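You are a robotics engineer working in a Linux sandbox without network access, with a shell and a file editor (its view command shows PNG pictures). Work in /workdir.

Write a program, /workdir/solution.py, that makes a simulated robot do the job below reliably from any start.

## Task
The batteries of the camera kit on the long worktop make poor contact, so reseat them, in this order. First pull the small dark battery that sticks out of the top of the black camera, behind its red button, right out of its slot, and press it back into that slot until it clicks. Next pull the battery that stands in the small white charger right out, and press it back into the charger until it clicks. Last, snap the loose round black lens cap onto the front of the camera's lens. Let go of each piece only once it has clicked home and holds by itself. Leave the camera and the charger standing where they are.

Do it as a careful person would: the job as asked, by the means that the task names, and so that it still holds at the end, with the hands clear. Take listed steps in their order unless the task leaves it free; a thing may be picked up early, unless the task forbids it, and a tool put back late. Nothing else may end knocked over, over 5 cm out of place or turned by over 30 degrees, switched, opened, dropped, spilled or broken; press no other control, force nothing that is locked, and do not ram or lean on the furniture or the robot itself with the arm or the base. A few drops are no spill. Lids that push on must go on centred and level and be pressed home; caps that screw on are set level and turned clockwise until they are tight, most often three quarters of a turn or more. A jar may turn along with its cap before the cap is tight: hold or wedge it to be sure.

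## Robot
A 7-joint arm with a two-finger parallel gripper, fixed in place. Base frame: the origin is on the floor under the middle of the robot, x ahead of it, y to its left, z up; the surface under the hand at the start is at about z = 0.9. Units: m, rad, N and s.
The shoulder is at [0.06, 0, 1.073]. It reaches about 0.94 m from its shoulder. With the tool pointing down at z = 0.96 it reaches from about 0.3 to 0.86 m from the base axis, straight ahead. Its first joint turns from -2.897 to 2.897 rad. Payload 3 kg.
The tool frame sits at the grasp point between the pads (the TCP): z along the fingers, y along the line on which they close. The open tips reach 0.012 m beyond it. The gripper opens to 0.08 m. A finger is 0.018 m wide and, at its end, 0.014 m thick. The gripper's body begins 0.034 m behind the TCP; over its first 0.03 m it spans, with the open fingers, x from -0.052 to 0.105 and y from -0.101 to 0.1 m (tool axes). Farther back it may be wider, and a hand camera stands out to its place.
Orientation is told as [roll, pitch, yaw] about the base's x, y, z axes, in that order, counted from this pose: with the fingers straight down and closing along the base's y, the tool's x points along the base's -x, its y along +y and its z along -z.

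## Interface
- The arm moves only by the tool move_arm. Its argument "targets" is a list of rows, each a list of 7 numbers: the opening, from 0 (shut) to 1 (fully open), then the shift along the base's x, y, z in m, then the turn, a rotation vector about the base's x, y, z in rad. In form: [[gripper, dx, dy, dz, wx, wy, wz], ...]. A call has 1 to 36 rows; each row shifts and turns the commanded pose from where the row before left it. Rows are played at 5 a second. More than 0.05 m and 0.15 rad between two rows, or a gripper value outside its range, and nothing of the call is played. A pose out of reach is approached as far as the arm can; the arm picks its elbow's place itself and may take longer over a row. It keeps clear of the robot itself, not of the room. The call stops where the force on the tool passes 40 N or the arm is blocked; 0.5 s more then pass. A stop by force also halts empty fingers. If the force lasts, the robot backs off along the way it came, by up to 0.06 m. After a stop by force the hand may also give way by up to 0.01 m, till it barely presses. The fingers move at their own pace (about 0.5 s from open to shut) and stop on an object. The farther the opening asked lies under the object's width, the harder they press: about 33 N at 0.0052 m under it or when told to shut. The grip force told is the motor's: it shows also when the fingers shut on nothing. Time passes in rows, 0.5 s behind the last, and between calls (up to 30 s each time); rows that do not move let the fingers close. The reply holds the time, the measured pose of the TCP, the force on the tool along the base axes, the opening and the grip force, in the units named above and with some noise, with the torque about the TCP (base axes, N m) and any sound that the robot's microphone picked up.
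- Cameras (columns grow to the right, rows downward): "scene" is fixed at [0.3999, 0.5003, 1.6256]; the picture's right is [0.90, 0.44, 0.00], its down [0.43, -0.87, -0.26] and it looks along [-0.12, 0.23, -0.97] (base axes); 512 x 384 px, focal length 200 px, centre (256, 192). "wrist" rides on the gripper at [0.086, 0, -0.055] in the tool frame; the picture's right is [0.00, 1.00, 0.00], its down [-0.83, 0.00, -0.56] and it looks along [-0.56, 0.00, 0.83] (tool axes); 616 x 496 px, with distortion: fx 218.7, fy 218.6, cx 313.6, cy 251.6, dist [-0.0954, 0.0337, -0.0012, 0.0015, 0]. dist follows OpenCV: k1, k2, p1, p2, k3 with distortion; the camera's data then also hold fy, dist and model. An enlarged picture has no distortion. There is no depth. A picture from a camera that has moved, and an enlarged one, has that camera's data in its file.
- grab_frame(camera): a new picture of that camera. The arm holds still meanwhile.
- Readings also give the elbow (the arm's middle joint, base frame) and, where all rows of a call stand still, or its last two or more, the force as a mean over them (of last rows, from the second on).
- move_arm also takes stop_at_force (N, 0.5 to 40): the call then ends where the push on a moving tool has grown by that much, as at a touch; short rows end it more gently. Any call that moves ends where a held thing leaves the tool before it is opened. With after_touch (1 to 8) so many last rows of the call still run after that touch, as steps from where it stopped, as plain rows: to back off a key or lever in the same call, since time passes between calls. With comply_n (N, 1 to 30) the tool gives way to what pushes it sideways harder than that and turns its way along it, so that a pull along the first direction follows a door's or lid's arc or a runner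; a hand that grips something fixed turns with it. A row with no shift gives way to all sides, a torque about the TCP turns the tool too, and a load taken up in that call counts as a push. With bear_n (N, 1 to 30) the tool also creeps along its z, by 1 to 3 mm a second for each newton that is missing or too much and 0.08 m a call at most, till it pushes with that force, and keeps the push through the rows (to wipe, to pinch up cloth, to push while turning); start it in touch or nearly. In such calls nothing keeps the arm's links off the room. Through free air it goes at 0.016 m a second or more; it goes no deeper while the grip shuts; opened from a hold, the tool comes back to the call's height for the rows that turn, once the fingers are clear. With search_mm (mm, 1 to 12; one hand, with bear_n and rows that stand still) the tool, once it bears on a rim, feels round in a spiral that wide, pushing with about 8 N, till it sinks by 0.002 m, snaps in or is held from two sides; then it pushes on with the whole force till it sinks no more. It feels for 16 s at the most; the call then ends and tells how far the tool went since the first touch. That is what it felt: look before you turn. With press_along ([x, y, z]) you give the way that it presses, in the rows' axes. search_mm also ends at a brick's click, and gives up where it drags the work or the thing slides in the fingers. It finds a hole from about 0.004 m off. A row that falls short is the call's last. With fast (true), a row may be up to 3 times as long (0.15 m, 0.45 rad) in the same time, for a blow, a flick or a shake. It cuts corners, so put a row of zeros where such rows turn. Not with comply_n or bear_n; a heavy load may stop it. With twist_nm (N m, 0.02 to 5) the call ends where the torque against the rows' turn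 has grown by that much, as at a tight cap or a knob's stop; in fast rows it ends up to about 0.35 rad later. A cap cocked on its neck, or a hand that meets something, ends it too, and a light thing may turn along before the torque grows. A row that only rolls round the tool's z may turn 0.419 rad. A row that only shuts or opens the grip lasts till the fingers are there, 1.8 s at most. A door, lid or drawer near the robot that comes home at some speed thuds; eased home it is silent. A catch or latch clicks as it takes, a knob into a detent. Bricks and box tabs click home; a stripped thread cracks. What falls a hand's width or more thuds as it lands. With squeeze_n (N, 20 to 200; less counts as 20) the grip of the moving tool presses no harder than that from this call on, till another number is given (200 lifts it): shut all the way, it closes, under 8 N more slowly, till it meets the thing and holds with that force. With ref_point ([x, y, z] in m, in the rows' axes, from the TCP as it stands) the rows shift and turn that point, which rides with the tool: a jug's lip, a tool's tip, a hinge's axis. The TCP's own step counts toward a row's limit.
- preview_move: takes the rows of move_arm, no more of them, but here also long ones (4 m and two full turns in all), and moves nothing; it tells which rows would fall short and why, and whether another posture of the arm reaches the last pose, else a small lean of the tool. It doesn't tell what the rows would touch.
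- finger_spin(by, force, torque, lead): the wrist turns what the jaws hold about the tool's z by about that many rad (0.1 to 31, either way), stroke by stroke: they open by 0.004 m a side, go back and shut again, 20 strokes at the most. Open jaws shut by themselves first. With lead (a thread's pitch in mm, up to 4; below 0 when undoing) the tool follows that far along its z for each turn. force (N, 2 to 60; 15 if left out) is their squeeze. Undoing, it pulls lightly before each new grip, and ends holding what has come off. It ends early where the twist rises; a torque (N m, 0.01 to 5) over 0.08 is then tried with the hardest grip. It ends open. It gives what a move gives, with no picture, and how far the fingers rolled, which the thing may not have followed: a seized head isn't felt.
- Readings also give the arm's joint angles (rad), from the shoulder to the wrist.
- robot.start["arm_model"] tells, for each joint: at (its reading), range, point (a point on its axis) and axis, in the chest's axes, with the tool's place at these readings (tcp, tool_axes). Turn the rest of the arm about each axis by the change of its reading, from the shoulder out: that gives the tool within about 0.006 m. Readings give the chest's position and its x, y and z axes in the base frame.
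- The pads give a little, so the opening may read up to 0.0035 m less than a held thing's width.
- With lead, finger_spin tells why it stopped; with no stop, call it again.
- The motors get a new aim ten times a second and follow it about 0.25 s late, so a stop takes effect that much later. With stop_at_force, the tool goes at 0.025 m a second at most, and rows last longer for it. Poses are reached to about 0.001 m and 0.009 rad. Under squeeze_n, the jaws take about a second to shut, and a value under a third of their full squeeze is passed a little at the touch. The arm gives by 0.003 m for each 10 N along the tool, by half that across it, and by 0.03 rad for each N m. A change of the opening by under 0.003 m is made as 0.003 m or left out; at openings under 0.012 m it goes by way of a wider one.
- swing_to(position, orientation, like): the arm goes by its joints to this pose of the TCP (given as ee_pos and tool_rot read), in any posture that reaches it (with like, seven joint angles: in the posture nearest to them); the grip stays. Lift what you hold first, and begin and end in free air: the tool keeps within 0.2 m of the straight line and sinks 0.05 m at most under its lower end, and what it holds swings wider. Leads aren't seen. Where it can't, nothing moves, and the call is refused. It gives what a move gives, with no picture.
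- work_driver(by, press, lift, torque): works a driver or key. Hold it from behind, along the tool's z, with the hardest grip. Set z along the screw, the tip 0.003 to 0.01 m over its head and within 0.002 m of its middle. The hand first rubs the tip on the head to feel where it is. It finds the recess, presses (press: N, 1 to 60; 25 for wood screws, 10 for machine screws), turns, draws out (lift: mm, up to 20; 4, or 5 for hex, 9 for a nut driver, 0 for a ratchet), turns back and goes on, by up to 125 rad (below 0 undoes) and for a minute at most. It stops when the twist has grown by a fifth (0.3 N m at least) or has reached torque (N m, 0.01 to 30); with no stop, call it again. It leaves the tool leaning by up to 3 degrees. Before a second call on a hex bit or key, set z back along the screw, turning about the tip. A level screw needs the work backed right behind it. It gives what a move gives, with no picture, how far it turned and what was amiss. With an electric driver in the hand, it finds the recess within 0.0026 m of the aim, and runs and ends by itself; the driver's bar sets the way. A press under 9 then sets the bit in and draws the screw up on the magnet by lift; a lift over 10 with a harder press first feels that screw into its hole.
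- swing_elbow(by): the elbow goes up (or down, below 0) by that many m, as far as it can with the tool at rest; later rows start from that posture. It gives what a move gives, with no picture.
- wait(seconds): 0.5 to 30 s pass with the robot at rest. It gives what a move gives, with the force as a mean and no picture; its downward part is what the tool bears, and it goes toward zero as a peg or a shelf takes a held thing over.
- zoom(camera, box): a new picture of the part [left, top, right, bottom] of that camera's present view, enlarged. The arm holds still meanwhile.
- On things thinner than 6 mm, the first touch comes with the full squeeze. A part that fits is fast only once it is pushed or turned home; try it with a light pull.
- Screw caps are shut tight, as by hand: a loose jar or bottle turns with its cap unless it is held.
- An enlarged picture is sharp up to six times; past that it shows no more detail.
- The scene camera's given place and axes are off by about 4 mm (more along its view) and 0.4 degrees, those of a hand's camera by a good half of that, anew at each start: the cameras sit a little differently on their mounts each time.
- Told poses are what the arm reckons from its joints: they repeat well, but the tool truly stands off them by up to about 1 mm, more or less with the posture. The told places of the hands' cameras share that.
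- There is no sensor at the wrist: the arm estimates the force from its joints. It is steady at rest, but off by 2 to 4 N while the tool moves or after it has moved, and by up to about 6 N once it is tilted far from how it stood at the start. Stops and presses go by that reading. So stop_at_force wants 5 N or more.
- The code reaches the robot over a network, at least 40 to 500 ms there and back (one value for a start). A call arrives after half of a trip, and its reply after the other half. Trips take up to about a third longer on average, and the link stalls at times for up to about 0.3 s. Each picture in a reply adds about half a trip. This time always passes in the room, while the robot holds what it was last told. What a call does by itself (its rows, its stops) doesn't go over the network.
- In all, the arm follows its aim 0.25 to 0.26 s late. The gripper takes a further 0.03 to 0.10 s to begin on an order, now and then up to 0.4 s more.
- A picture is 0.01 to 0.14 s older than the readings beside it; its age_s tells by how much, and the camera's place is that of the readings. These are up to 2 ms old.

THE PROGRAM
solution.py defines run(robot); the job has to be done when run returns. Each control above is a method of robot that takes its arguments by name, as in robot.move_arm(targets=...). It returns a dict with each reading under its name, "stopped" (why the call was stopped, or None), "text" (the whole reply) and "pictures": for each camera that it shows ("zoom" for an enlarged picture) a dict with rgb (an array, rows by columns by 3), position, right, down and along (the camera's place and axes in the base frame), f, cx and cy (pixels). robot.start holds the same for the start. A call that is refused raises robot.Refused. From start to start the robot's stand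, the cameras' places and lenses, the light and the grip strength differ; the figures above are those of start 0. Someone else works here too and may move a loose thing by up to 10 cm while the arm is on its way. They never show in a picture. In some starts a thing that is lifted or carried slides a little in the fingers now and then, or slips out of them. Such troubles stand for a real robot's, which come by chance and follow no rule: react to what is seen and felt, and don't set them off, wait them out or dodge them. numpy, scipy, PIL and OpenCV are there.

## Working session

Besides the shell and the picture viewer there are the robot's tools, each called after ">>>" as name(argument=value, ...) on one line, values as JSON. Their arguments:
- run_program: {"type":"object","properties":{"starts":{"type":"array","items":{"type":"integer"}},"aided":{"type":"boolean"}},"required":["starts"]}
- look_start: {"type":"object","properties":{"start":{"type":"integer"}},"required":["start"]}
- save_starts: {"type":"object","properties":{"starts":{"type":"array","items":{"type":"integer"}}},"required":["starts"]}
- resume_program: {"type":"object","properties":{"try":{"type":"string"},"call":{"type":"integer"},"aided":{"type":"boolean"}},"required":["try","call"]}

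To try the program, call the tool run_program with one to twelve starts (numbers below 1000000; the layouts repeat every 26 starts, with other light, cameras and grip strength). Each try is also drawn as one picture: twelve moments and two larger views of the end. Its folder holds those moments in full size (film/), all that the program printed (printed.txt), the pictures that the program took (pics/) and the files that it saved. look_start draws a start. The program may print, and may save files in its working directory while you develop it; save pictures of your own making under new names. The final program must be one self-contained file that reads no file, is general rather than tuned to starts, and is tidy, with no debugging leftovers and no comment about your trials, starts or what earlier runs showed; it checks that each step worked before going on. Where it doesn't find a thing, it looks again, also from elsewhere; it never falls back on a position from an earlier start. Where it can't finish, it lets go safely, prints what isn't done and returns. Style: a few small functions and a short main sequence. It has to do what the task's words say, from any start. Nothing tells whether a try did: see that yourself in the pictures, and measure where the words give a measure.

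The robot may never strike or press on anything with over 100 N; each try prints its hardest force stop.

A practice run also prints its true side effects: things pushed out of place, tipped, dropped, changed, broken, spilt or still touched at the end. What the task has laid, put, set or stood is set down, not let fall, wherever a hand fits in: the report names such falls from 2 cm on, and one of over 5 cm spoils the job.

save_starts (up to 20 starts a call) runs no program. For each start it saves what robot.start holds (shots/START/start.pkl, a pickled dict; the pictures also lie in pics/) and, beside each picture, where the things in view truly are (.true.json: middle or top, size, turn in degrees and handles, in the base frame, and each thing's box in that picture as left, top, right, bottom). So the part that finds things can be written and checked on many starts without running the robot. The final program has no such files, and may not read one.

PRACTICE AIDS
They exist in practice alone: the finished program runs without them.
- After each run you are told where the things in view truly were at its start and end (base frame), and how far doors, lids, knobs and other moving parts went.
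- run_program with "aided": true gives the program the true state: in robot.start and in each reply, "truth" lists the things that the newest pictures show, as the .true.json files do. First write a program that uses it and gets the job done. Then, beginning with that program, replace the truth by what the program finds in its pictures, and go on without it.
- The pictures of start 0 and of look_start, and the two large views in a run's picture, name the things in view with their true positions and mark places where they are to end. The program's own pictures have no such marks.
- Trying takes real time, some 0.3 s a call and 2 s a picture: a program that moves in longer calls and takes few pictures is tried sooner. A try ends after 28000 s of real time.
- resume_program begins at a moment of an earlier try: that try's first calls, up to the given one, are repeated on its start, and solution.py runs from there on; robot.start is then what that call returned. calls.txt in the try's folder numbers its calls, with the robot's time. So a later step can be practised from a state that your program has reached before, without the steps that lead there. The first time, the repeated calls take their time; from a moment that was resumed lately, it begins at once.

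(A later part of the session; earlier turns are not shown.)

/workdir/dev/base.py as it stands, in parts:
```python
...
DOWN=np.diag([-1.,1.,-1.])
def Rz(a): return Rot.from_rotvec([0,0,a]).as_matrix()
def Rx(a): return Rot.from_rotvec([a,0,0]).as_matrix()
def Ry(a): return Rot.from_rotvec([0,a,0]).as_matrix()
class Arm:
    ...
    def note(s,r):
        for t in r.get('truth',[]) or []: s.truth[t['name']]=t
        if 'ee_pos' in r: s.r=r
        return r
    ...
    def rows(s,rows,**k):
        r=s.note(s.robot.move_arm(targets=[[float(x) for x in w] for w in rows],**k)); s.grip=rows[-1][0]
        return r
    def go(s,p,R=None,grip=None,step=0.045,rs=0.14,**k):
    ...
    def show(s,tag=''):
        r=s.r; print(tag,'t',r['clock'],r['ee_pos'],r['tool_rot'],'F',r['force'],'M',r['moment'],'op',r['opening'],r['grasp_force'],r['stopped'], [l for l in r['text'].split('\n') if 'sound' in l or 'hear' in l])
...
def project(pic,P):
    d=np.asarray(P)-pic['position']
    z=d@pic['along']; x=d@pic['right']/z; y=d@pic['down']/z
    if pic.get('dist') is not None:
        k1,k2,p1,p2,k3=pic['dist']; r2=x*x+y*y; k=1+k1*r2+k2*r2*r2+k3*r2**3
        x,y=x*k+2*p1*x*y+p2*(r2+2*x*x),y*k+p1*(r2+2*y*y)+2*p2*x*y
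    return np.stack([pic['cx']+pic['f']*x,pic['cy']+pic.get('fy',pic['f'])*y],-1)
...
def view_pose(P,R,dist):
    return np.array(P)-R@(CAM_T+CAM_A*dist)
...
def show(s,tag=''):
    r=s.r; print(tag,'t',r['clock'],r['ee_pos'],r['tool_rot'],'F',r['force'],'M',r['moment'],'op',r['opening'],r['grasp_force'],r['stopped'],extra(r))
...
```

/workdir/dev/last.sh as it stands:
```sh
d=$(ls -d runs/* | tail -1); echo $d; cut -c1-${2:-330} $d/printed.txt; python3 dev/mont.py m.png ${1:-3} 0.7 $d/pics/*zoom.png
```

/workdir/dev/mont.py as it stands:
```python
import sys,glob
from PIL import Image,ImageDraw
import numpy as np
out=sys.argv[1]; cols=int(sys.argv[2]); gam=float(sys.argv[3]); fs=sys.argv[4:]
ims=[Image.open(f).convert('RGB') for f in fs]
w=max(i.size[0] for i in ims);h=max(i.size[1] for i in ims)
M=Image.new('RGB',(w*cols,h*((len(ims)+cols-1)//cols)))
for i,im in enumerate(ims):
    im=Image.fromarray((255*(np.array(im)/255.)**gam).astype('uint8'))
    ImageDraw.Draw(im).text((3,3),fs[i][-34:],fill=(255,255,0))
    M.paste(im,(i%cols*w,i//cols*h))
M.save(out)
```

View /workdir/m.png

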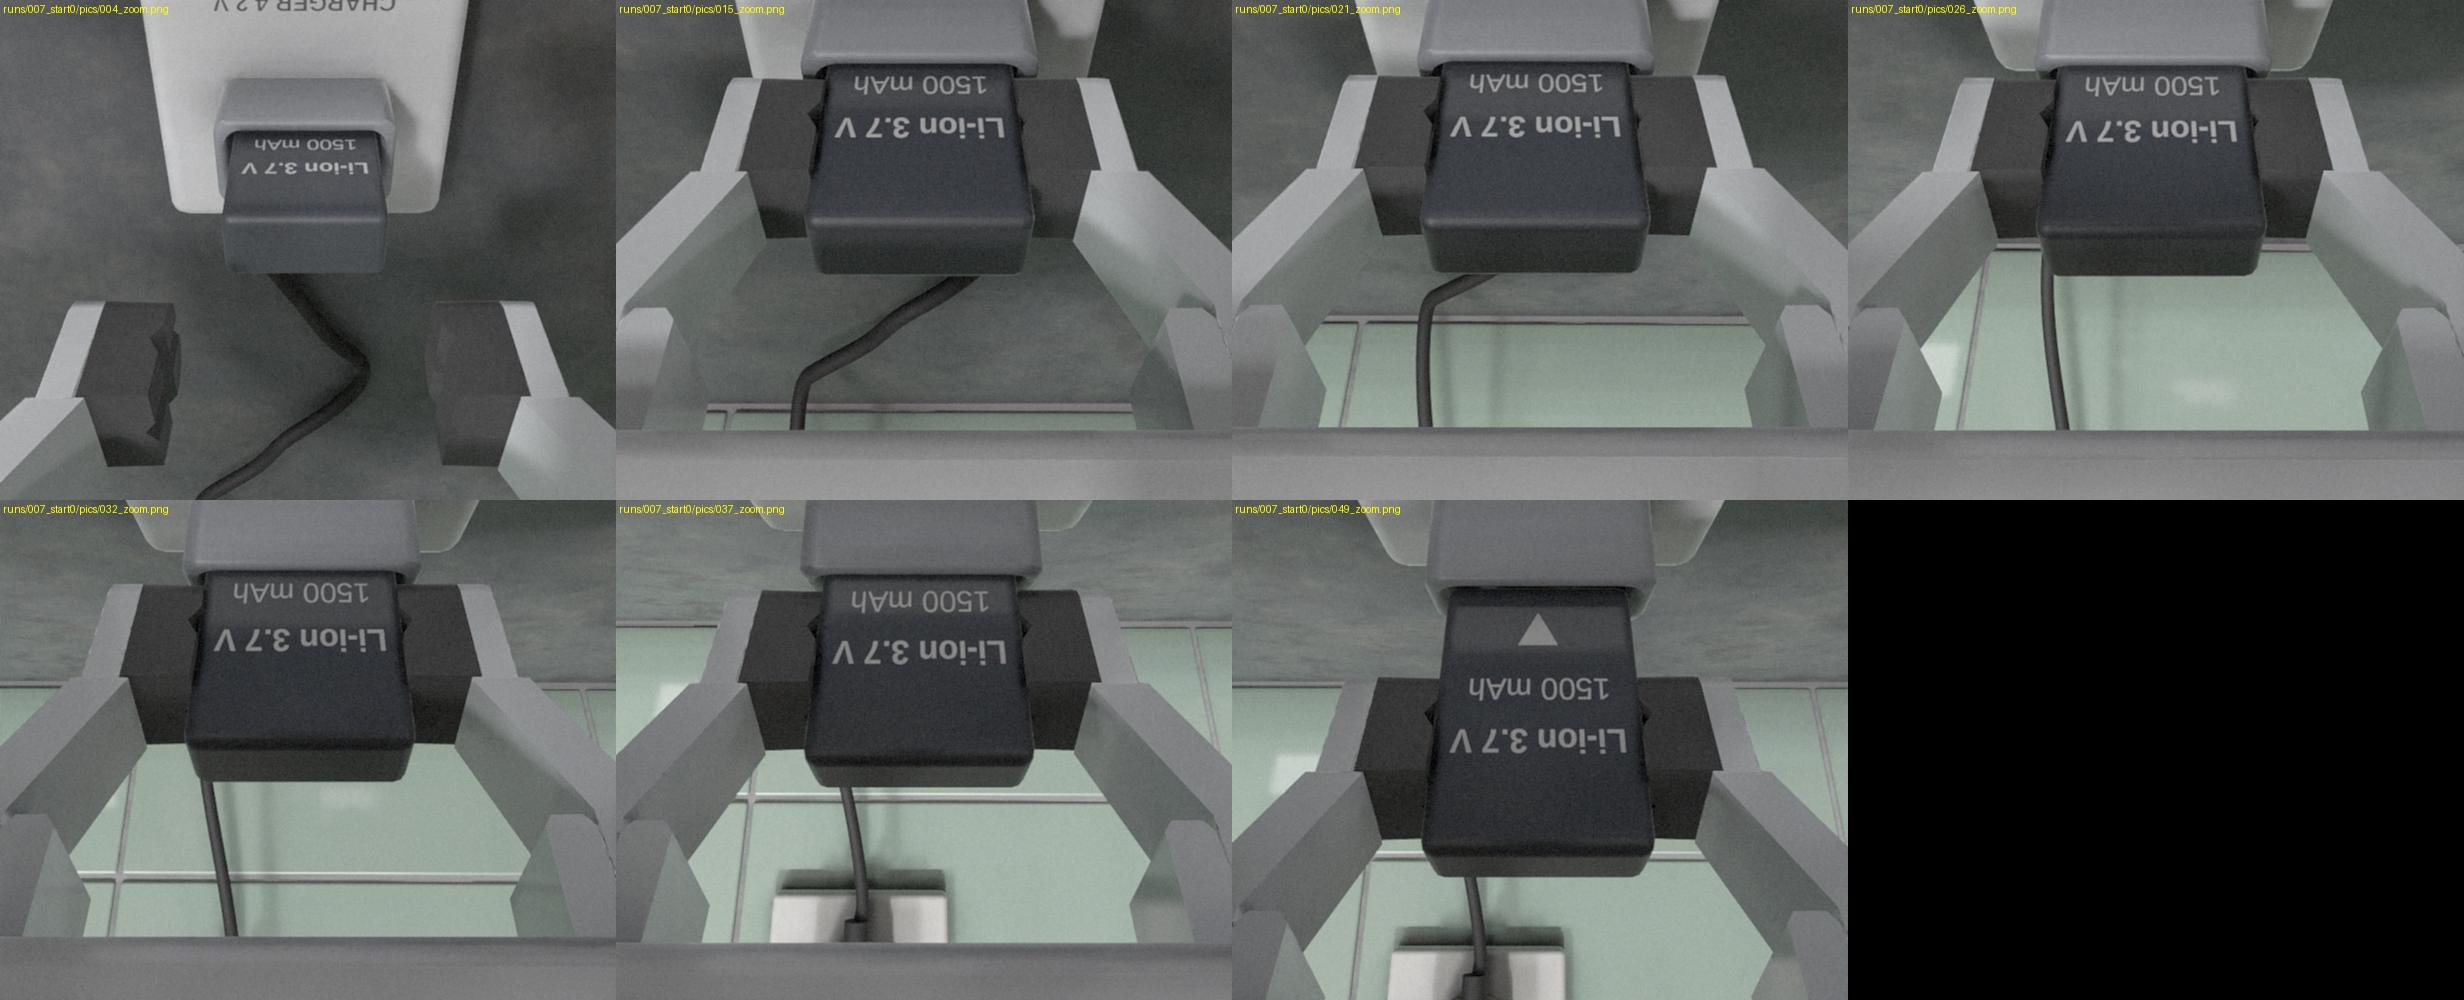

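```bash
cd /workdir; cat > dev/e5.py <<'E'
def run(robot):
    a=Arm(robot)
    def probe(P,R,tag):
        a.go(P+[0,0,0.1],R,grip=0.8); a.show('above '+tag)
        a.go(P+[0,0,0.05],R,stop_at_force=6)
        if not a.r['stopped']: a.rows([[0.8,0,0,-0.003,0,0,0]]*18,stop_at_force=6)
        a.show('touch '+tag); print(a.r['joint angles'])
        robot.grab_frame(camera='scene')
        a.go(P+[0,0,0.1],R)
    P=np.array([0.36,0.51,0.9])
    for t in (15,20,25,30,40):
        probe(P,Rx(np.radians(t))@Rz(np.pi/2)@DOWN,f'cam low {t}')
    a.go(P+[0,0,0.2],Rz(np.pi/2)@DOWN)
    a.go(P+[0,0,0.2],DOWN)
    a.go(P+[0,0,0.2],Rz(-np.pi/2)@DOWN); a.show('turned'); print(a.r['joint angles'])
    for t in (30,40,50,60,70,80):
        probe(P,Rx(np.radians(t))@Rz(-np.pi/2)@DOWN,f'cam high {t}')
E
cat dev/base.py dev/e5.py > solution.py
```

```text
(no output)
```

>>> run_program(starts=[0], aided=true)

```text
start 0: the program ran to its end; ended at 101 s after 58 calls; force stops 0; side effects: none; picture: runs/008_start0/film.png
truly, at the start (base frame, m): camera middle [0.36, 0.626, 0.948], turned 0.0 degrees; battery charger middle [0.15, 0.676, 0.921], turned 0.0 degrees; lens focus ring middle [0.362, 0.582, 0.937], turned to 0.0 degrees (shut 0.0, open 90.0); shutter button middle [0.308, 0.599, 0.973], slid to -0.0 (shut 0.0, open 0.002); camera power button middle [0.308, 0.622, 0.973], slid to -0.0 (shut 0.0, open 0.002); camera battery middle [0.311, 0.649, 0.962], turned 0.0 degrees; mode dial middle [0.404, 0.637, 0.978], turned to 0.0 degrees (shut 0.0, open 200.0); spare battery middle [0.15, 0.682, 0.947], turned 0.0 degrees
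truly, at the end (base frame, m): camera middle [0.36, 0.626, 0.948], turned 0.0 degrees; battery charger middle [0.15, 0.676, 0.921], turned 0.0 degrees; lens focus ring middle [0.362, 0.582, 0.937], turned to 0.0 degrees (shut 0.0, open 90.0); shutter button middle [0.308, 0.599, 0.973], slid to -0.0 (shut 0.0, open 0.002); camera power button middle [0.308, 0.622, 0.973], slid to -0.0 (shut 0.0, open 0.002); mode dial middle [0.404, 0.637, 0.978], turned to 0.0 degrees (shut 0.0, open 200.0); camera battery middle [0.311, 0.649, 0.962], turned 0.0 degrees; lens cap middle [0.55, 0.45, 0.905], turned 0.0 degrees; spare battery middle [0.15, 0.682, 0.947], turned 0.0 degrees; teaspoon middle [0.63, 0.56, 0.907], turned 10.0 degrees; battery charger cord middle [0.169, 0.85, 0.935]
truly, parts that move: lens focus ring turns from 0 (shut) to 90 (open) degrees: 0 at the start, 0 to 0 on the way, 0 at the end; shutter button slides from 0 (shut) to 2 (open) mm: -0 at the start, -0 to -0 on the way, -0 at the end; camera power button slides from 0 (shut) to 2 (open) mm: -0 at the start, -0 to -0 on the way, -0 at the end; mode dial turns from 0 (shut) to 200 (open) degrees: 0 at the start, 0 to 0 on the way, 0 at the end
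e tool changed by as much  [] 
[0.922, 0.253, 0.159, 2.246, 1.499, 0.276, -1.915]
turned t 53.8 [0.3599, 0.5106, 1.0997] [0.009, -0.002, -1.569] F [1.4, -0.1, -1.0] M [0.01, 0.13, 0.01] op 0.064 0.2  [] 
[2.215, 1.173, -1.819, 1.763, 1.122, 1.714, 1.937]
above cam high 30 t 55.5 [0.3597, 0.5092, 0.9997] [-0.004, 0.522, -1.566] F [0.7, 1.0, -1.3] M [0.03, 0.01, 0.22] op 0.064 0.0  [] 
touch cam high 30 t 61.6 [0.3597, 0.5104, 0.9151] [0.003, 0.524, -1.572] F [-0.3, -1.4, -0.4] M [0.2, -0.03, 0.29] op 0.064 0.0 stopped in row 14: the force on the tool changed by as much  [] 
[2.299, 0.955, -1.395, 2.22, 1.735, 1.035, 1.518]
above cam high 40 t 63.9 [0.3602, 0.5096, 0.9997] [0.007, 0.702, -1.568] F [1.2, -0.7, -1.8] M [0.12, 0.03, 0.09] op 0.064 0.1  [] 
touch cam high 40 t 70.0 [0.3608, 0.5101, 0.9151] [-0.003, 0.697, -1.576] F [-0.3, -1.7, -0.9] M [0.11, -0.02, 0.08] op 0.064 0.0 stopped in row 14: the force on the tool changed by as much  [] 
[2.283, 0.888, -1.363, 2.274, 1.934, 1.019, 1.339]
above cam high 50 t 72.4 [0.3606, 0.5102, 1.0005] [0.014, 0.875, -1.555] F [1.1, -1.3, -1.9] M [0.19, 0.02, 0.15] op 0.064 0.0  [] 
touch cam high 50 t 78.5 [0.3601, 0.5097, 0.9149] [-0.011, 0.867, -1.581] F [1.0, -1.6, -1.5] M [0.37, 0.08, 0.31] op 0.064 0.0 stopped in row 14: the force on the tool changed by as much  [] 
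[2.255, 0.834, -1.332, 2.321, 2.131, 1.058, 1.162]
above cam high 60 t 81.0 [0.3601, 0.5099, 1.0] [0.021, 1.047, -1.546] F [1.2, -0.9, -2.8] M [0.44, 0.07, 0.26] op 0.064 0.1  [] 
touch cam high 60 t 86.5 [0.3605, 0.5099, 0.9229] [-0.005, 1.049, -1.58] F [0.4, -0.8, -0.4] M [0.09, -0.01, 0.2] op 0.064 0.0 stopped in row 11: the force on the tool changed by as much  [] 
[2.218, 0.771, -1.302, 2.37, 2.307, 1.138, 0.99]
above cam high 70 t 88.9 [0.3596, 0.5106, 1.0] [-0.005, 1.229, -1.578] F [0.5, -1.0, -2.0] M [0.28, -0.1, 0.19] op 0.064 0.1  [] 
touch cam high 70 t 93.8 [0.3595, 0.51, 0.9333] [0.002, 1.218, -1.571] F [0.5, 0.3, -1.3] M [0.16, -0.02, 0.33] op 0.064 0.0 stopped in row 8: the force on the tool changed by as much a [] 
[2.164, 0.7, -1.262, 2.41, 2.429, 1.241, 0.846]
above cam high 80 t 96.1 [0.3601, 0.5101, 1.0003] [-0.004, 1.4, -1.574] F [0.9, -0.4, -1.1] M [0.19, -0.07, 0.29] op 0.064 0.1  [] 
touch cam high 80 t 100.2 [0.3591, 0.5104, 0.9432] [-0.007, 1.397, -1.578] F [0.5, -1.3, -0.2] M [0.13, -0.03, 0.23] op 0.064 0.2 stopped in row 4: the force on the tool changed by as much a [] 
[2.082, 0.661, -1.194, 2.443, 2.545, 1.396, 0.737]
```

```bash
cd /workdir; d=$(ls -d runs/* | tail -1); cut -c1-330 $d/printed.txt; python3 dev/mont.py m.png 4 0.8 $d/pics/*scene.png
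```

```text
above cam low 15 t 3.0 [0.3601, 0.5101, 1.0011] [-0.004, -0.26, 1.574] F [0.6, -0.9, -1.8] M [0.16, 0.04, 0.08] op 0.064 0.1  [] 
touch cam low 15 t 9.2 [0.3597, 0.51, 0.9141] [0.0, -0.262, 1.569] F [0.1, -1.8, -0.9] M [0.11, -0.03, 0.03] op 0.064 0.1 stopped in row 15: the force on the tool changed by as much  [] 
[1.133, 0.278, -0.096, 2.217, 0.37, 0.447, -0.843]
above cam low 20 t 11.3 [0.3592, 0.5098, 1.0008] [-0.005, -0.351, 1.573] F [1.3, 0.1, -1.3] M [0.03, -0.04, 0.03] op 0.064 0.0  [] 
touch cam low 20 t 17.4 [0.3605, 0.5102, 0.9148] [0.003, -0.346, 1.569] F [0.6, -1.3, 0.7] M [0.02, -0.06, 0.12] op 0.064 0.1 stopped in row 14: the force on the tool changed by as much  [] 
[1.073, 0.269, -0.028, 2.246, 0.517, 0.368, -0.981]
above cam low 25 t 19.7 [0.3596, 0.51, 0.9995] [-0.002, -0.443, 1.573] F [1.2, -0.5, -1.0] M [0.15, 0.07, -0.04] op 0.064 0.0  [] 
touch cam low 25 t 25.7 [0.3603, 0.51, 0.9148] [-0.004, -0.435, 1.572] F [0.8, -1.5, 0.8] M [0.12, 0.07, 0.03] op 0.064 0.0 stopped in row 14: the force on the tool changed by as much  [] 
[1.014, 0.265, 0.049, 2.271, 0.721, 0.291, -1.175]
above cam low 30 t 27.9 [0.3594, 0.5103, 1.0011] [0.002, -0.527, 1.573] F [1.0, -0.9, -1.8] M [0.25, 0.04, 0.21] op 0.064 0.0  [] 
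touch cam low 30 t 34.1 [0.3608, 0.5098, 0.9149] [0.0, -0.527, 1.573] F [0.8, -1.2, -0.9] M [0.07, 0.11, 0.27] op 0.064 0.1 stopped in row 14: the force on the tool changed by as much  [] 
[0.958, 0.269, 0.122, 2.267, 1.0, 0.253, -1.438]
above cam low 40 t 36.4 [0.3599, 0.5107, 1.0004] [-0.002, -0.7, 1.574] F [0.6, -1.6, -2.4] M [0.32, -0.01, 0.12] op 0.064 0.1  [] 
touch cam low 40 t 41.9 [0.3597, 0.5094, 0.923] [0.0, -0.693, 1.571] F [0.8, -0.9, -1.3] M [0.26, -0.03, 0.18] op 0.064 0.0 stopped in row 11: the force on the tool changed by as much  [] 
[0.922, 0.253, 0.159, 2.246, 1.499, 0.276, -1.915]
turned t 53.8 [0.3599, 0.5106, 1.0997] [0.009, -0.002, -1.569] F [1.4, -0.1, -1.0] M [0.01, 0.13, 0.01] op 0.064 0.2  [] 
[2.215, 1.173, -1.819, 1.763, 1.122, 1.714, 1.937]
above cam high 30 t 55.5 [0.3597, 0.5092, 0.9997] [-0.004, 0.522, -1.566] F [0.7, 1.0, -1.3] M [0.03, 0.01, 0.22] op 0.064 0.0  [] 
touch cam high 30 t 61.6 [0.3597, 0.5104, 0.9151] [0.003, 0.524, -1.572] F [-0.3, -1.4, -0.4] M [0.2, -0.03, 0.29] op 0.064 0.0 stopped in row 14: the force on the tool changed by as much  [] 
[2.299, 0.955, -1.395, 2.22, 1.735, 1.035, 1.518]
above cam high 40 t 63.9 [0.3602, 0.5096, 0.9997] [0.007, 0.702, -1.568] F [1.2, -0.7, -1.8] M [0.12, 0.03, 0.09] op 0.064 0.1  [] 
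touch cam high 40 t 70.0 [0.3608, 0.5101, 0.9151] [-0.003, 0.697, -1.576] F [-0.3, -1.7, -0.9] M [0.11, -0.02, 0.08] op 0.064 0.0 stopped in row 14: the force on the tool changed by as much  [] 
[2.283, 0.888, -1.363, 2.274, 1.934, 1.019, 1.339]
above cam high 50 t 72.4 [0.3606, 0.5102, 1.0005] [0.014, 0.875, -1.555] F [1.1, -1.3, -1.9] M [0.19, 0.02, 0.15] op 0.064 0.0  [] 
touch cam high 50 t 78.5 [0.3601, 0.5097, 0.9149] [-0.011, 0.867, -1.581] F [1.0, -1.6, -1.5] M [0.37, 0.08, 0.31] op 0.064 0.0 stopped in row 14: the force on the tool changed by as much  [] 
[2.255, 0.834, -1.332, 2.321, 2.131, 1.058, 1.162]
above cam high 60 t 81.0 [0.3601, 0.5099, 1.0] [0.021, 1.047, -1.546] F [1.2, -0.9, -2.8] M [0.44, 0.07, 0.26] op 0.064 0.1  [] 
touch cam high 60 t 86.5 [0.3605, 0.5099, 0.9229] [-0.005, 1.049, -1.58] F [0.4, -0.8, -0.4] M [0.09, -0.01, 0.2] op 0.064 0.0 stopped in row 11: the force on the tool changed by as much  [] 
[2.218, 0.771, -1.302, 2.37, 2.307, 1.138, 0.99]
above cam high 70 t 88.9 [0.3596, 0.5106, 1.0] [-0.005, 1.229, -1.578] F [0.5, -1.0, -2.0] M [0.28, -0.1, 0.19] op 0.064 0.1  [] 
touch cam high 70 t 93.8 [0.3595, 0.51, 0.9333] [0.002, 1.218, -1.571] F [0.5, 0.3, -1.3] M [0.16, -0.02, 0.33] op 0.064 0.0 stopped in row 8: the force on the tool changed by as much a [] 
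[2.164, 0.7, -1.262, 2.41, 2.429, 1.241, 0.846]
above cam high 80 t 96.1 [0.3601, 0.5101, 1.0003] [-0.004, 1.4, -1.574] F [0.9, -0.4, -1.1] M [0.19, -0.07, 0.29] op 0.064 0.1  [] 
touch cam high 80 t 100.2 [0.3591, 0.5104, 0.9432] [-0.007, 1.397, -1.578] F [0.5, -1.3, -0.2] M [0.13, -0.03, 0.23] op 0.064 0.2 stopped in row 4: the force on the tool changed by as much a [] 
[2.082, 0.661, -1.194, 2.443, 2.545, 1.396, 0.737]
```

View /workdir/m.png

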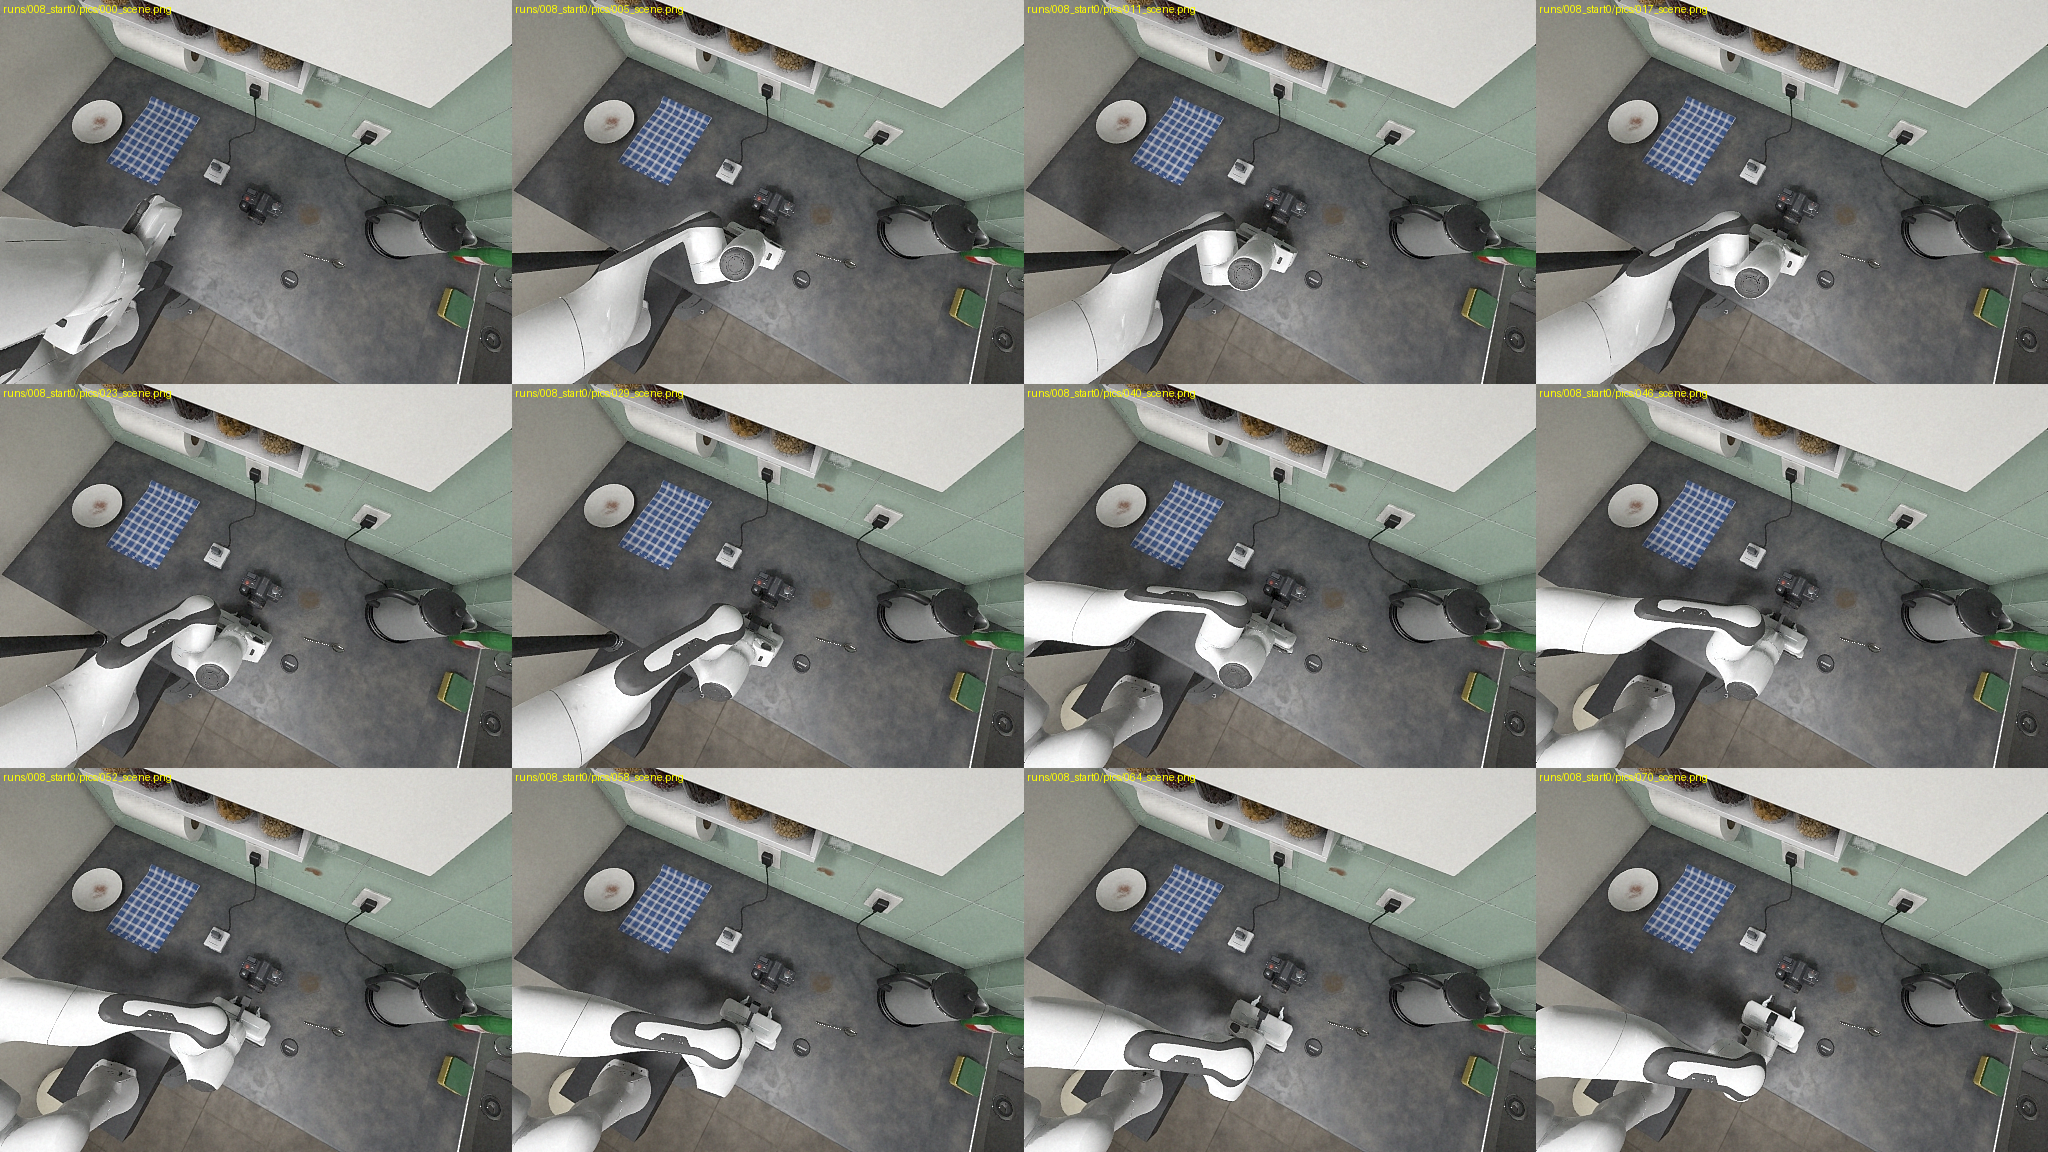

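```bash
cd /workdir; cat >> dev/base.py <<'E'
def zoom_box(s,P,rad,save=None):
    """zoom on a sphere, without an extra frame"""
    w=s.robot.start['pictures']['wrist']
    R0=Rot.from_euler('xyz',s.robot.start['tool_rot']).as_matrix()@DOWN; p0=np.array(s.robot.start['ee_pos'])
    Q=s.R@R0.T
    pic=dict(w,position=s.p+Q@(w['position']-p0),right=Q@w['right'],down=Q@w['down'],along=Q@w['along'],dist=None)
    u,v=project(pic,np.array([P]))[0]; h=max(52,rad*w['f']/((P-pic['position'])@pic['along'])); hv=h*496/616
    u=np.clip(u,h,616-h); v=np.clip(v,hv,496-hv)
    z=s.note(s.robot.zoom(camera='wrist',box=[int(u-h),int(v-hv),int(u+h),int(v+hv)]))
    pic=z['pictures']['zoom']
    if save: pickle.dump(dict(pic,p=s.p,R=s.R,opening=s.r['opening'],truth=s.truth),open(save+'.pkl','wb'))
    return pic
Arm.zb=zoom_box
E
cat > dev/e6.py <<'E'
def run(robot):
    a=Arm(robot)
    cam=np.array([0.36,0.62,0.96]); sp=np.array([0.15,0.676,0.94]); cap=np.array([0.55,0.45,0.905])
    a.go([0.3,0.45,1.08],Rz(np.pi/2)@DOWN)
    a.zb(a.p+a.R@np.array([0,0,0.0]),0.065,'fing80'); print(a.r['text'])
    k=0
    for yaw,t,d in ((90,0,0.2),(90,15,0.17),(90,-35,0.2),(30,0,0.2),(150,0,0.2),(0,-20,0.2),(180,-20,0.2),(-30,0,0.18)):
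        R=Rz(np.radians(yaw))@Ry(np.radians(t))@DOWN
        a.go(view_pose(cam,R,d),R); a.show(f'cam {yaw}')
        a.zb(cam,0.095,f'cam{k}'); k+=1
    k=0
    a.go([0.25,0.55,1.08],Rz(np.pi/2)@DOWN)
    for yaw,t,d in ((90,0,0.2),(90,-30,0.2),(30,0,0.2),(150,0,0.2),(180,-10,0.2)):
        R=Rz(np.radians(yaw))@Ry(np.radians(t))@DOWN
        a.go(view_pose(sp,R,d),R); a.show(f'chg {yaw}')
        a.zb(sp,0.07,f'chg{k}'); k+=1
    k=0
    a.go([0.3,0.45,1.1],Rz(np.pi/2)@DOWN)
    for yaw,t,d in ((90,0,0.16),(60,-30,0.2),(-30,0,0.16),(-30,34,0.16)):
        R=Rz(np.radians(yaw))@Ry(np.radians(t))@DOWN
        a.go(view_pose(cap,R,d),R); a.show(f'cap {yaw}')
        a.zb(cap,0.045,f'cap{k}'); k+=1
E
cat dev/base.py dev/e6.py > solution.py
```

```text
(no output)
```

>>> run_program(starts=[0], aided=true)

```text
start 0: the program ran to its end; ended at 57 s after 38 calls; force stops 0; side effects: none; picture: runs/009_start0/film.png
truly, at the start (base frame, m): camera middle [0.36, 0.626, 0.948], turned 0.0 degrees; battery charger middle [0.15, 0.676, 0.921], turned 0.0 degrees; lens focus ring middle [0.362, 0.582, 0.937], turned to 0.0 degrees (shut 0.0, open 90.0); shutter button middle [0.308, 0.599, 0.973], slid to -0.0 (shut 0.0, open 0.002); camera power button middle [0.308, 0.622, 0.973], slid to -0.0 (shut 0.0, open 0.002); camera battery middle [0.311, 0.649, 0.962], turned 0.0 degrees; mode dial middle [0.404, 0.637, 0.978], turned to 0.0 degrees (shut 0.0, open 200.0); spare battery middle [0.15, 0.682, 0.947], turned 0.0 degrees
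truly, at the end (base frame, m): camera middle [0.36, 0.626, 0.948], turned 0.0 degrees; battery charger middle [0.15, 0.676, 0.921], turned 0.0 degrees; lens focus ring middle [0.362, 0.582, 0.937], turned to 0.0 degrees (shut 0.0, open 90.0); lens cap middle [0.55, 0.45, 0.905], turned 0.0 degrees; teaspoon middle [0.63, 0.56, 0.907], turned 10.0 degrees; mode dial middle [0.404, 0.637, 0.978], turned to 0.0 degrees (shut 0.0, open 200.0); camera battery middle [0.311, 0.649, 0.962], turned 0.0 degrees; kettle middle [0.777, 0.75, 1.014], turned 180.0 degrees; kettle base middle [0.808, 0.75, 0.911], turned 180.0 degrees; kettle lid middle [0.805, 0.749, 1.115], turned to -0.0 degrees (shut 0.0, open 82.0); kettle switch middle [0.753, 0.847, 0.938], turned to 0.0 degrees (shut 0.0, open 14.0)
truly, parts that move: lens focus ring turns from 0 (shut) to 90 (open) degrees: 0 at the start, 0 to 0 on the way, 0 at the end; shutter button slides from 0 (shut) to 2 (open) mm: -0 at the start, -0 to -0 on the way, -0 at the end; camera power button slides from 0 (shut) to 2 (open) mm: -0 at the start, -0 to -0 on the way, -0 at the end; mode dial turns from 0 (shut) to 200 (open) degrees: 0 at the start, 0 to 0 on the way, 0 at the end; next button slides from 0 (shut) to 2 (open) mm: -0 at the start, -0 to -0 on the way, -0 at the end; confirm button slides from 0 (shut) to 2 (open) mm: -0 at the start, -0 to -0 on the way, -0 at the end; kettle lid turns from 0 (shut) to 82 (open) degrees: -0 at the start, -0 to -0 on the way, -0 at the end; kettle switch turns from 0 (shut) to 14 (open) degrees: 0 at the start, 0 to 0 on the way, 0 at the end
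g: 0.0799
grasp_force: 0.1
joint angles: [1.185, -0.117, -0.099, 2.178, -0.016, 1.082, -0.48]
elbow: [0.084, 0.0379, 1.3961]
joints allow a turn about the tool's z of: [2.443, -3.142]
chest position: [-0.0001, -0.0002, 1.0729]
chest axes: [[1.0, 0.0, 0.0], [0.0, 1.0, 0.0001], [0.0, -0.0001, 1.0]]
cam 90 t 4.6 [0.3597, 0.5941, 1.0701] [0.0, 0.0, 1.569] F [0.5, -1.2, -0.8] M [-0.01, -0.03, 0.03] op 0.0799 0.1  [] 
cam 90 t 6.1 [0.3602, 0.632, 1.0443] [0.0, 0.26, 1.573] F [0.4, -1.7, -1.6] M [0.19, 0.06, 0.16] op 0.0799 0.1  [] 
cam 90 t 8.3 [0.3606, 0.5348, 1.0358] [0.005, -0.616, 1.56] F [0.2, 0.1, -2.9] M [0.14, 0.13, 0.03] op 0.0799 0.0  [] 
cam 30 t 11.0 [0.337, 0.6073, 1.07] [0.002, 0.003, 0.524] F [1.3, -0.7, -0.8] M [0.03, -0.01, -0.03] op 0.0799 0.0  [] 
cam 150 t 14.8 [0.383, 0.607, 1.0701] [0.0, 0.002, 2.623] F [-0.7, -0.3, -0.9] M [-0.03, -0.09, 0.07] op 0.0799 0.1  [] 
cam 0 t 19.5 [0.2983, 0.6207, 1.0544] [-0.002, -0.348, -0.004] F [-0.4, -0.7, -0.8] M [0.05, -0.05, 0.07] op 0.0799 0.0  [] 
cam 180 t 23.4 [0.3543, 0.6199, 1.0547] [0.002, -0.352, -1.399] F [1.2, 0.2, -0.6] M [-0.11, 0.14, -0.14] op 0.0799 0.0  ['out of reach, approached as far as the arm can: row 11 (row 11: joint 7 at its end (1 is at the shoulder); short by 0.004 m and 0.105 rad)'] 
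cam -30 t 25.7 [0.3456, 0.6275, 1.0536] [0.002, 0.003, -0.516] F [-0.1, -1.6, -0.4] M [0.18, 0.0, -0.02] op 0.0799 0.1  [] 
chg 90 t 32.9 [0.1498, 0.6493, 1.0503] [-0.005, 0.001, 1.567] F [0.9, -0.5, -0.6] M [-0.01, 0.07, 0.06] op 0.0799 0.2  [] 
chg 90 t 34.6 [0.1494, 0.598, 1.0224] [0.009, -0.53, 1.574] F [0.6, 0.5, -1.2] M [-0.1, 0.01, 0.19] op 0.0799 0.1  [] 
chg 30 t 37.2 [0.127, 0.6623, 1.0505] [-0.005, 0.004, 0.522] F [0.4, -0.7, -1.9] M [0.03, -0.01, -0.09] op 0.0799 0.0  [] 
chg 150 t 41.2 [0.1743, 0.6627, 1.0502] [0.0, 0.0, 2.618] F [0.5, -0.9, -1.3] M [0.06, -0.03, -0.02] op 0.0799 0.1  [] 
chg 180 t 43.0 [0.1942, 0.6759, 1.0444] [0.0, -0.174, -3.14] F [0.1, -1.3, -0.4] M [0.16, 0.03, -0.1] op 0.0799 0.0  [] 
cap 90 t 49.0 [0.5495, 0.4466, 0.9823] [0.0, 0.0, 1.571] F [0.5, 0.3, -1.5] M [-0.04, 0.05, -0.09] op 0.0799 0.1  [] 
cap 60 t 51.8 [0.5111, 0.3822, 0.9868] [-0.002, -0.524, 1.047] F [0.3, 0.1, -1.8] M [-0.06, 0.08, 0.03] op 0.0799 0.0  [] 
cap -30 t 55.0 [0.548, 0.4516, 0.9826] [0.004, 0.002, -0.529] F [0.0, -0.4, -1.2] M [0.07, 0.07, 0.02] op 0.0799 0.0  [] 
cap -30 t 57.0 [0.5842, 0.4303, 0.9704] [-0.002, 0.593, -0.513] F [0.9, -2.3, -0.9] M [0.4, -0.01, -0.05] op 0.0799 0.2  []
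```

```bash
cd /workdir; bash dev/last.sh 4; ls . $(ls -d runs/* | tail -1)
```

```text
runs/009_start0
clock: 3.0
ee_pos: [0.2994, 0.4503, 1.0805]
tool_rot: [0.0, 0.003, 1.574]
force: [0.8, -1.0, -1.7]
moment: [0.15, 0.07, 0.08]
opening: 0.0799
grasp_force: 0.1
joint angles: [1.185, -0.117, -0.099, 2.178, -0.016, 1.082, -0.48]
elbow: [0.084, 0.0379, 1.3961]
joints allow a turn about the tool's z of: [2.443, -3.142]
chest position: [-0.0001, -0.0002, 1.0729]
chest axes: [[1.0, 0.0, 0.0], [0.0, 1.0, 0.0001], [0.0, -0.0001, 1.0]]
cam 90 t 4.6 [0.3597, 0.5941, 1.0701] [0.0, 0.0, 1.569] F [0.5, -1.2, -0.8] M [-0.01, -0.03, 0.03] op 0.0799 0.1  [] 
cam 90 t 6.1 [0.3602, 0.632, 1.0443] [0.0, 0.26, 1.573] F [0.4, -1.7, -1.6] M [0.19, 0.06, 0.16] op 0.0799 0.1  [] 
cam 90 t 8.3 [0.3606, 0.5348, 1.0358] [0.005, -0.616, 1.56] F [0.2, 0.1, -2.9] M [0.14, 0.13, 0.03] op 0.0799 0.0  [] 
cam 30 t 11.0 [0.337, 0.6073, 1.07] [0.002, 0.003, 0.524] F [1.3, -0.7, -0.8] M [0.03, -0.01, -0.03] op 0.0799 0.0  [] 
cam 150 t 14.8 [0.383, 0.607, 1.0701] [0.0, 0.002, 2.623] F [-0.7, -0.3, -0.9] M [-0.03, -0.09, 0.07] op 0.0799 0.1  [] 
cam 0 t 19.5 [0.2983, 0.6207, 1.0544] [-0.002, -0.348, -0.004] F [-0.4, -0.7, -0.8] M [0.05, -0.05, 0.07] op 0.0799 0.0  [] 
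cam 180 t 23.4 [0.3543, 0.6199, 1.0547] [0.002, -0.352, -1.399] F [1.2, 0.2, -0.6] M [-0.11, 0.14, -0.14] op 0.0799 0.0  ['out of reach, approached as far as the arm can: row 11 (row 11: joint 7 at its end (1 is at the shoulder); short by 0.004 m and 0.105 rad)'] 
cam -30 t 25.7 [0.3456, 0.6275, 1.0536] [0.002, 0.003, -0.516] F [-0.1, -1.6, -0.4] M [0.18, 0.0, -0.02] op 0.0799 0.1  [] 
chg 90 t 32.9 [0.1498, 0.6493, 1.0503] [-0.005, 0.001, 1.567] F [0.9, -0.5, -0.6] M [-0.01, 0.07, 0.06] op 0.0799 0.2  [] 
chg 90 t 34.6 [0.1494, 0.598, 1.0224] [0.009, -0.53, 1.574] F [0.6, 0.5, -1.2] M [-0.1, 0.01, 0.19] op 0.0799 0.1  [] 
chg 30 t 37.2 [0.127, 0.6623, 1.0505] [-0.005, 0.004, 0.522] F [0.4, -0.7, -1.9] M [0.03, -0.01, -0.09] op 0.0799 0.0  [] 
chg 150 t 41.2 [0.1743, 0.6627, 1.0502] [0.0, 0.0, 2.618] F [0.5, -0.9, -1.3] M [0.06, -0.03, -0.02] op 0.0799 0.1  [] 
chg 180 t 43.0 [0.1942, 0.6759, 1.0444] [0.0, -0.174, -3.14] F [0.1, -1.3, -0.4] M [0.16, 0.03, -0.1] op 0.0799 0.0  [] 
cap 90 t 49.0 [0.5495, 0.4466, 0.9823] [0.0, 0.0, 1.571] F [0.5, 0.3, -1.5] M [-0.04, 0.05, -0.09] op 0.0799 0.1  [] 
cap 60 t 51.8 [0.5111, 0.3822, 0.9868] [-0.002, -0.524, 1.047] F [0.3, 0.1, -1.8] M [-0.06, 0.08, 0.03] op 0.0799 0.0  [] 
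cap -30 t 55.0 [0.548, 0.4516, 0.9826] [0.004, 0.002, -0.529] F [0.0, -0.4, -1.2] M [0.07, 0.07, 0.02] op 0.0799 0.0  [] 
cap -30 t 57.0 [0.5842, 0.4303, 0.9704] [-0.002, 0.593, -0.513] F [0.9, -2.3, -0.9] M [0.4, -0.01, -0.05] op 0.0799 0.2  [] 
.:
dev
m.png
m_scene_0.png
m_scene_18.png
m_scene_9.png
m_wrist_0.png
m_wrist_18.png
m_wrist_9.png
pics
runs
shots
solution.py
start0
summ.py

runs/009_start0:
calls.txt
cam0.pkl
cam1.pkl
cam2.pkl
cam3.pkl
cam4.pkl
cam5.pkl
cam6.pkl
cam7.pkl
cap0.pkl
cap1.pkl
cap2.pkl
cap3.pkl
chg0.pkl
chg1.pkl
chg2.pkl
chg3.pkl
chg4.pkl
film
film.png
fing80.pkl
pics
printed.txt
solution.py
```

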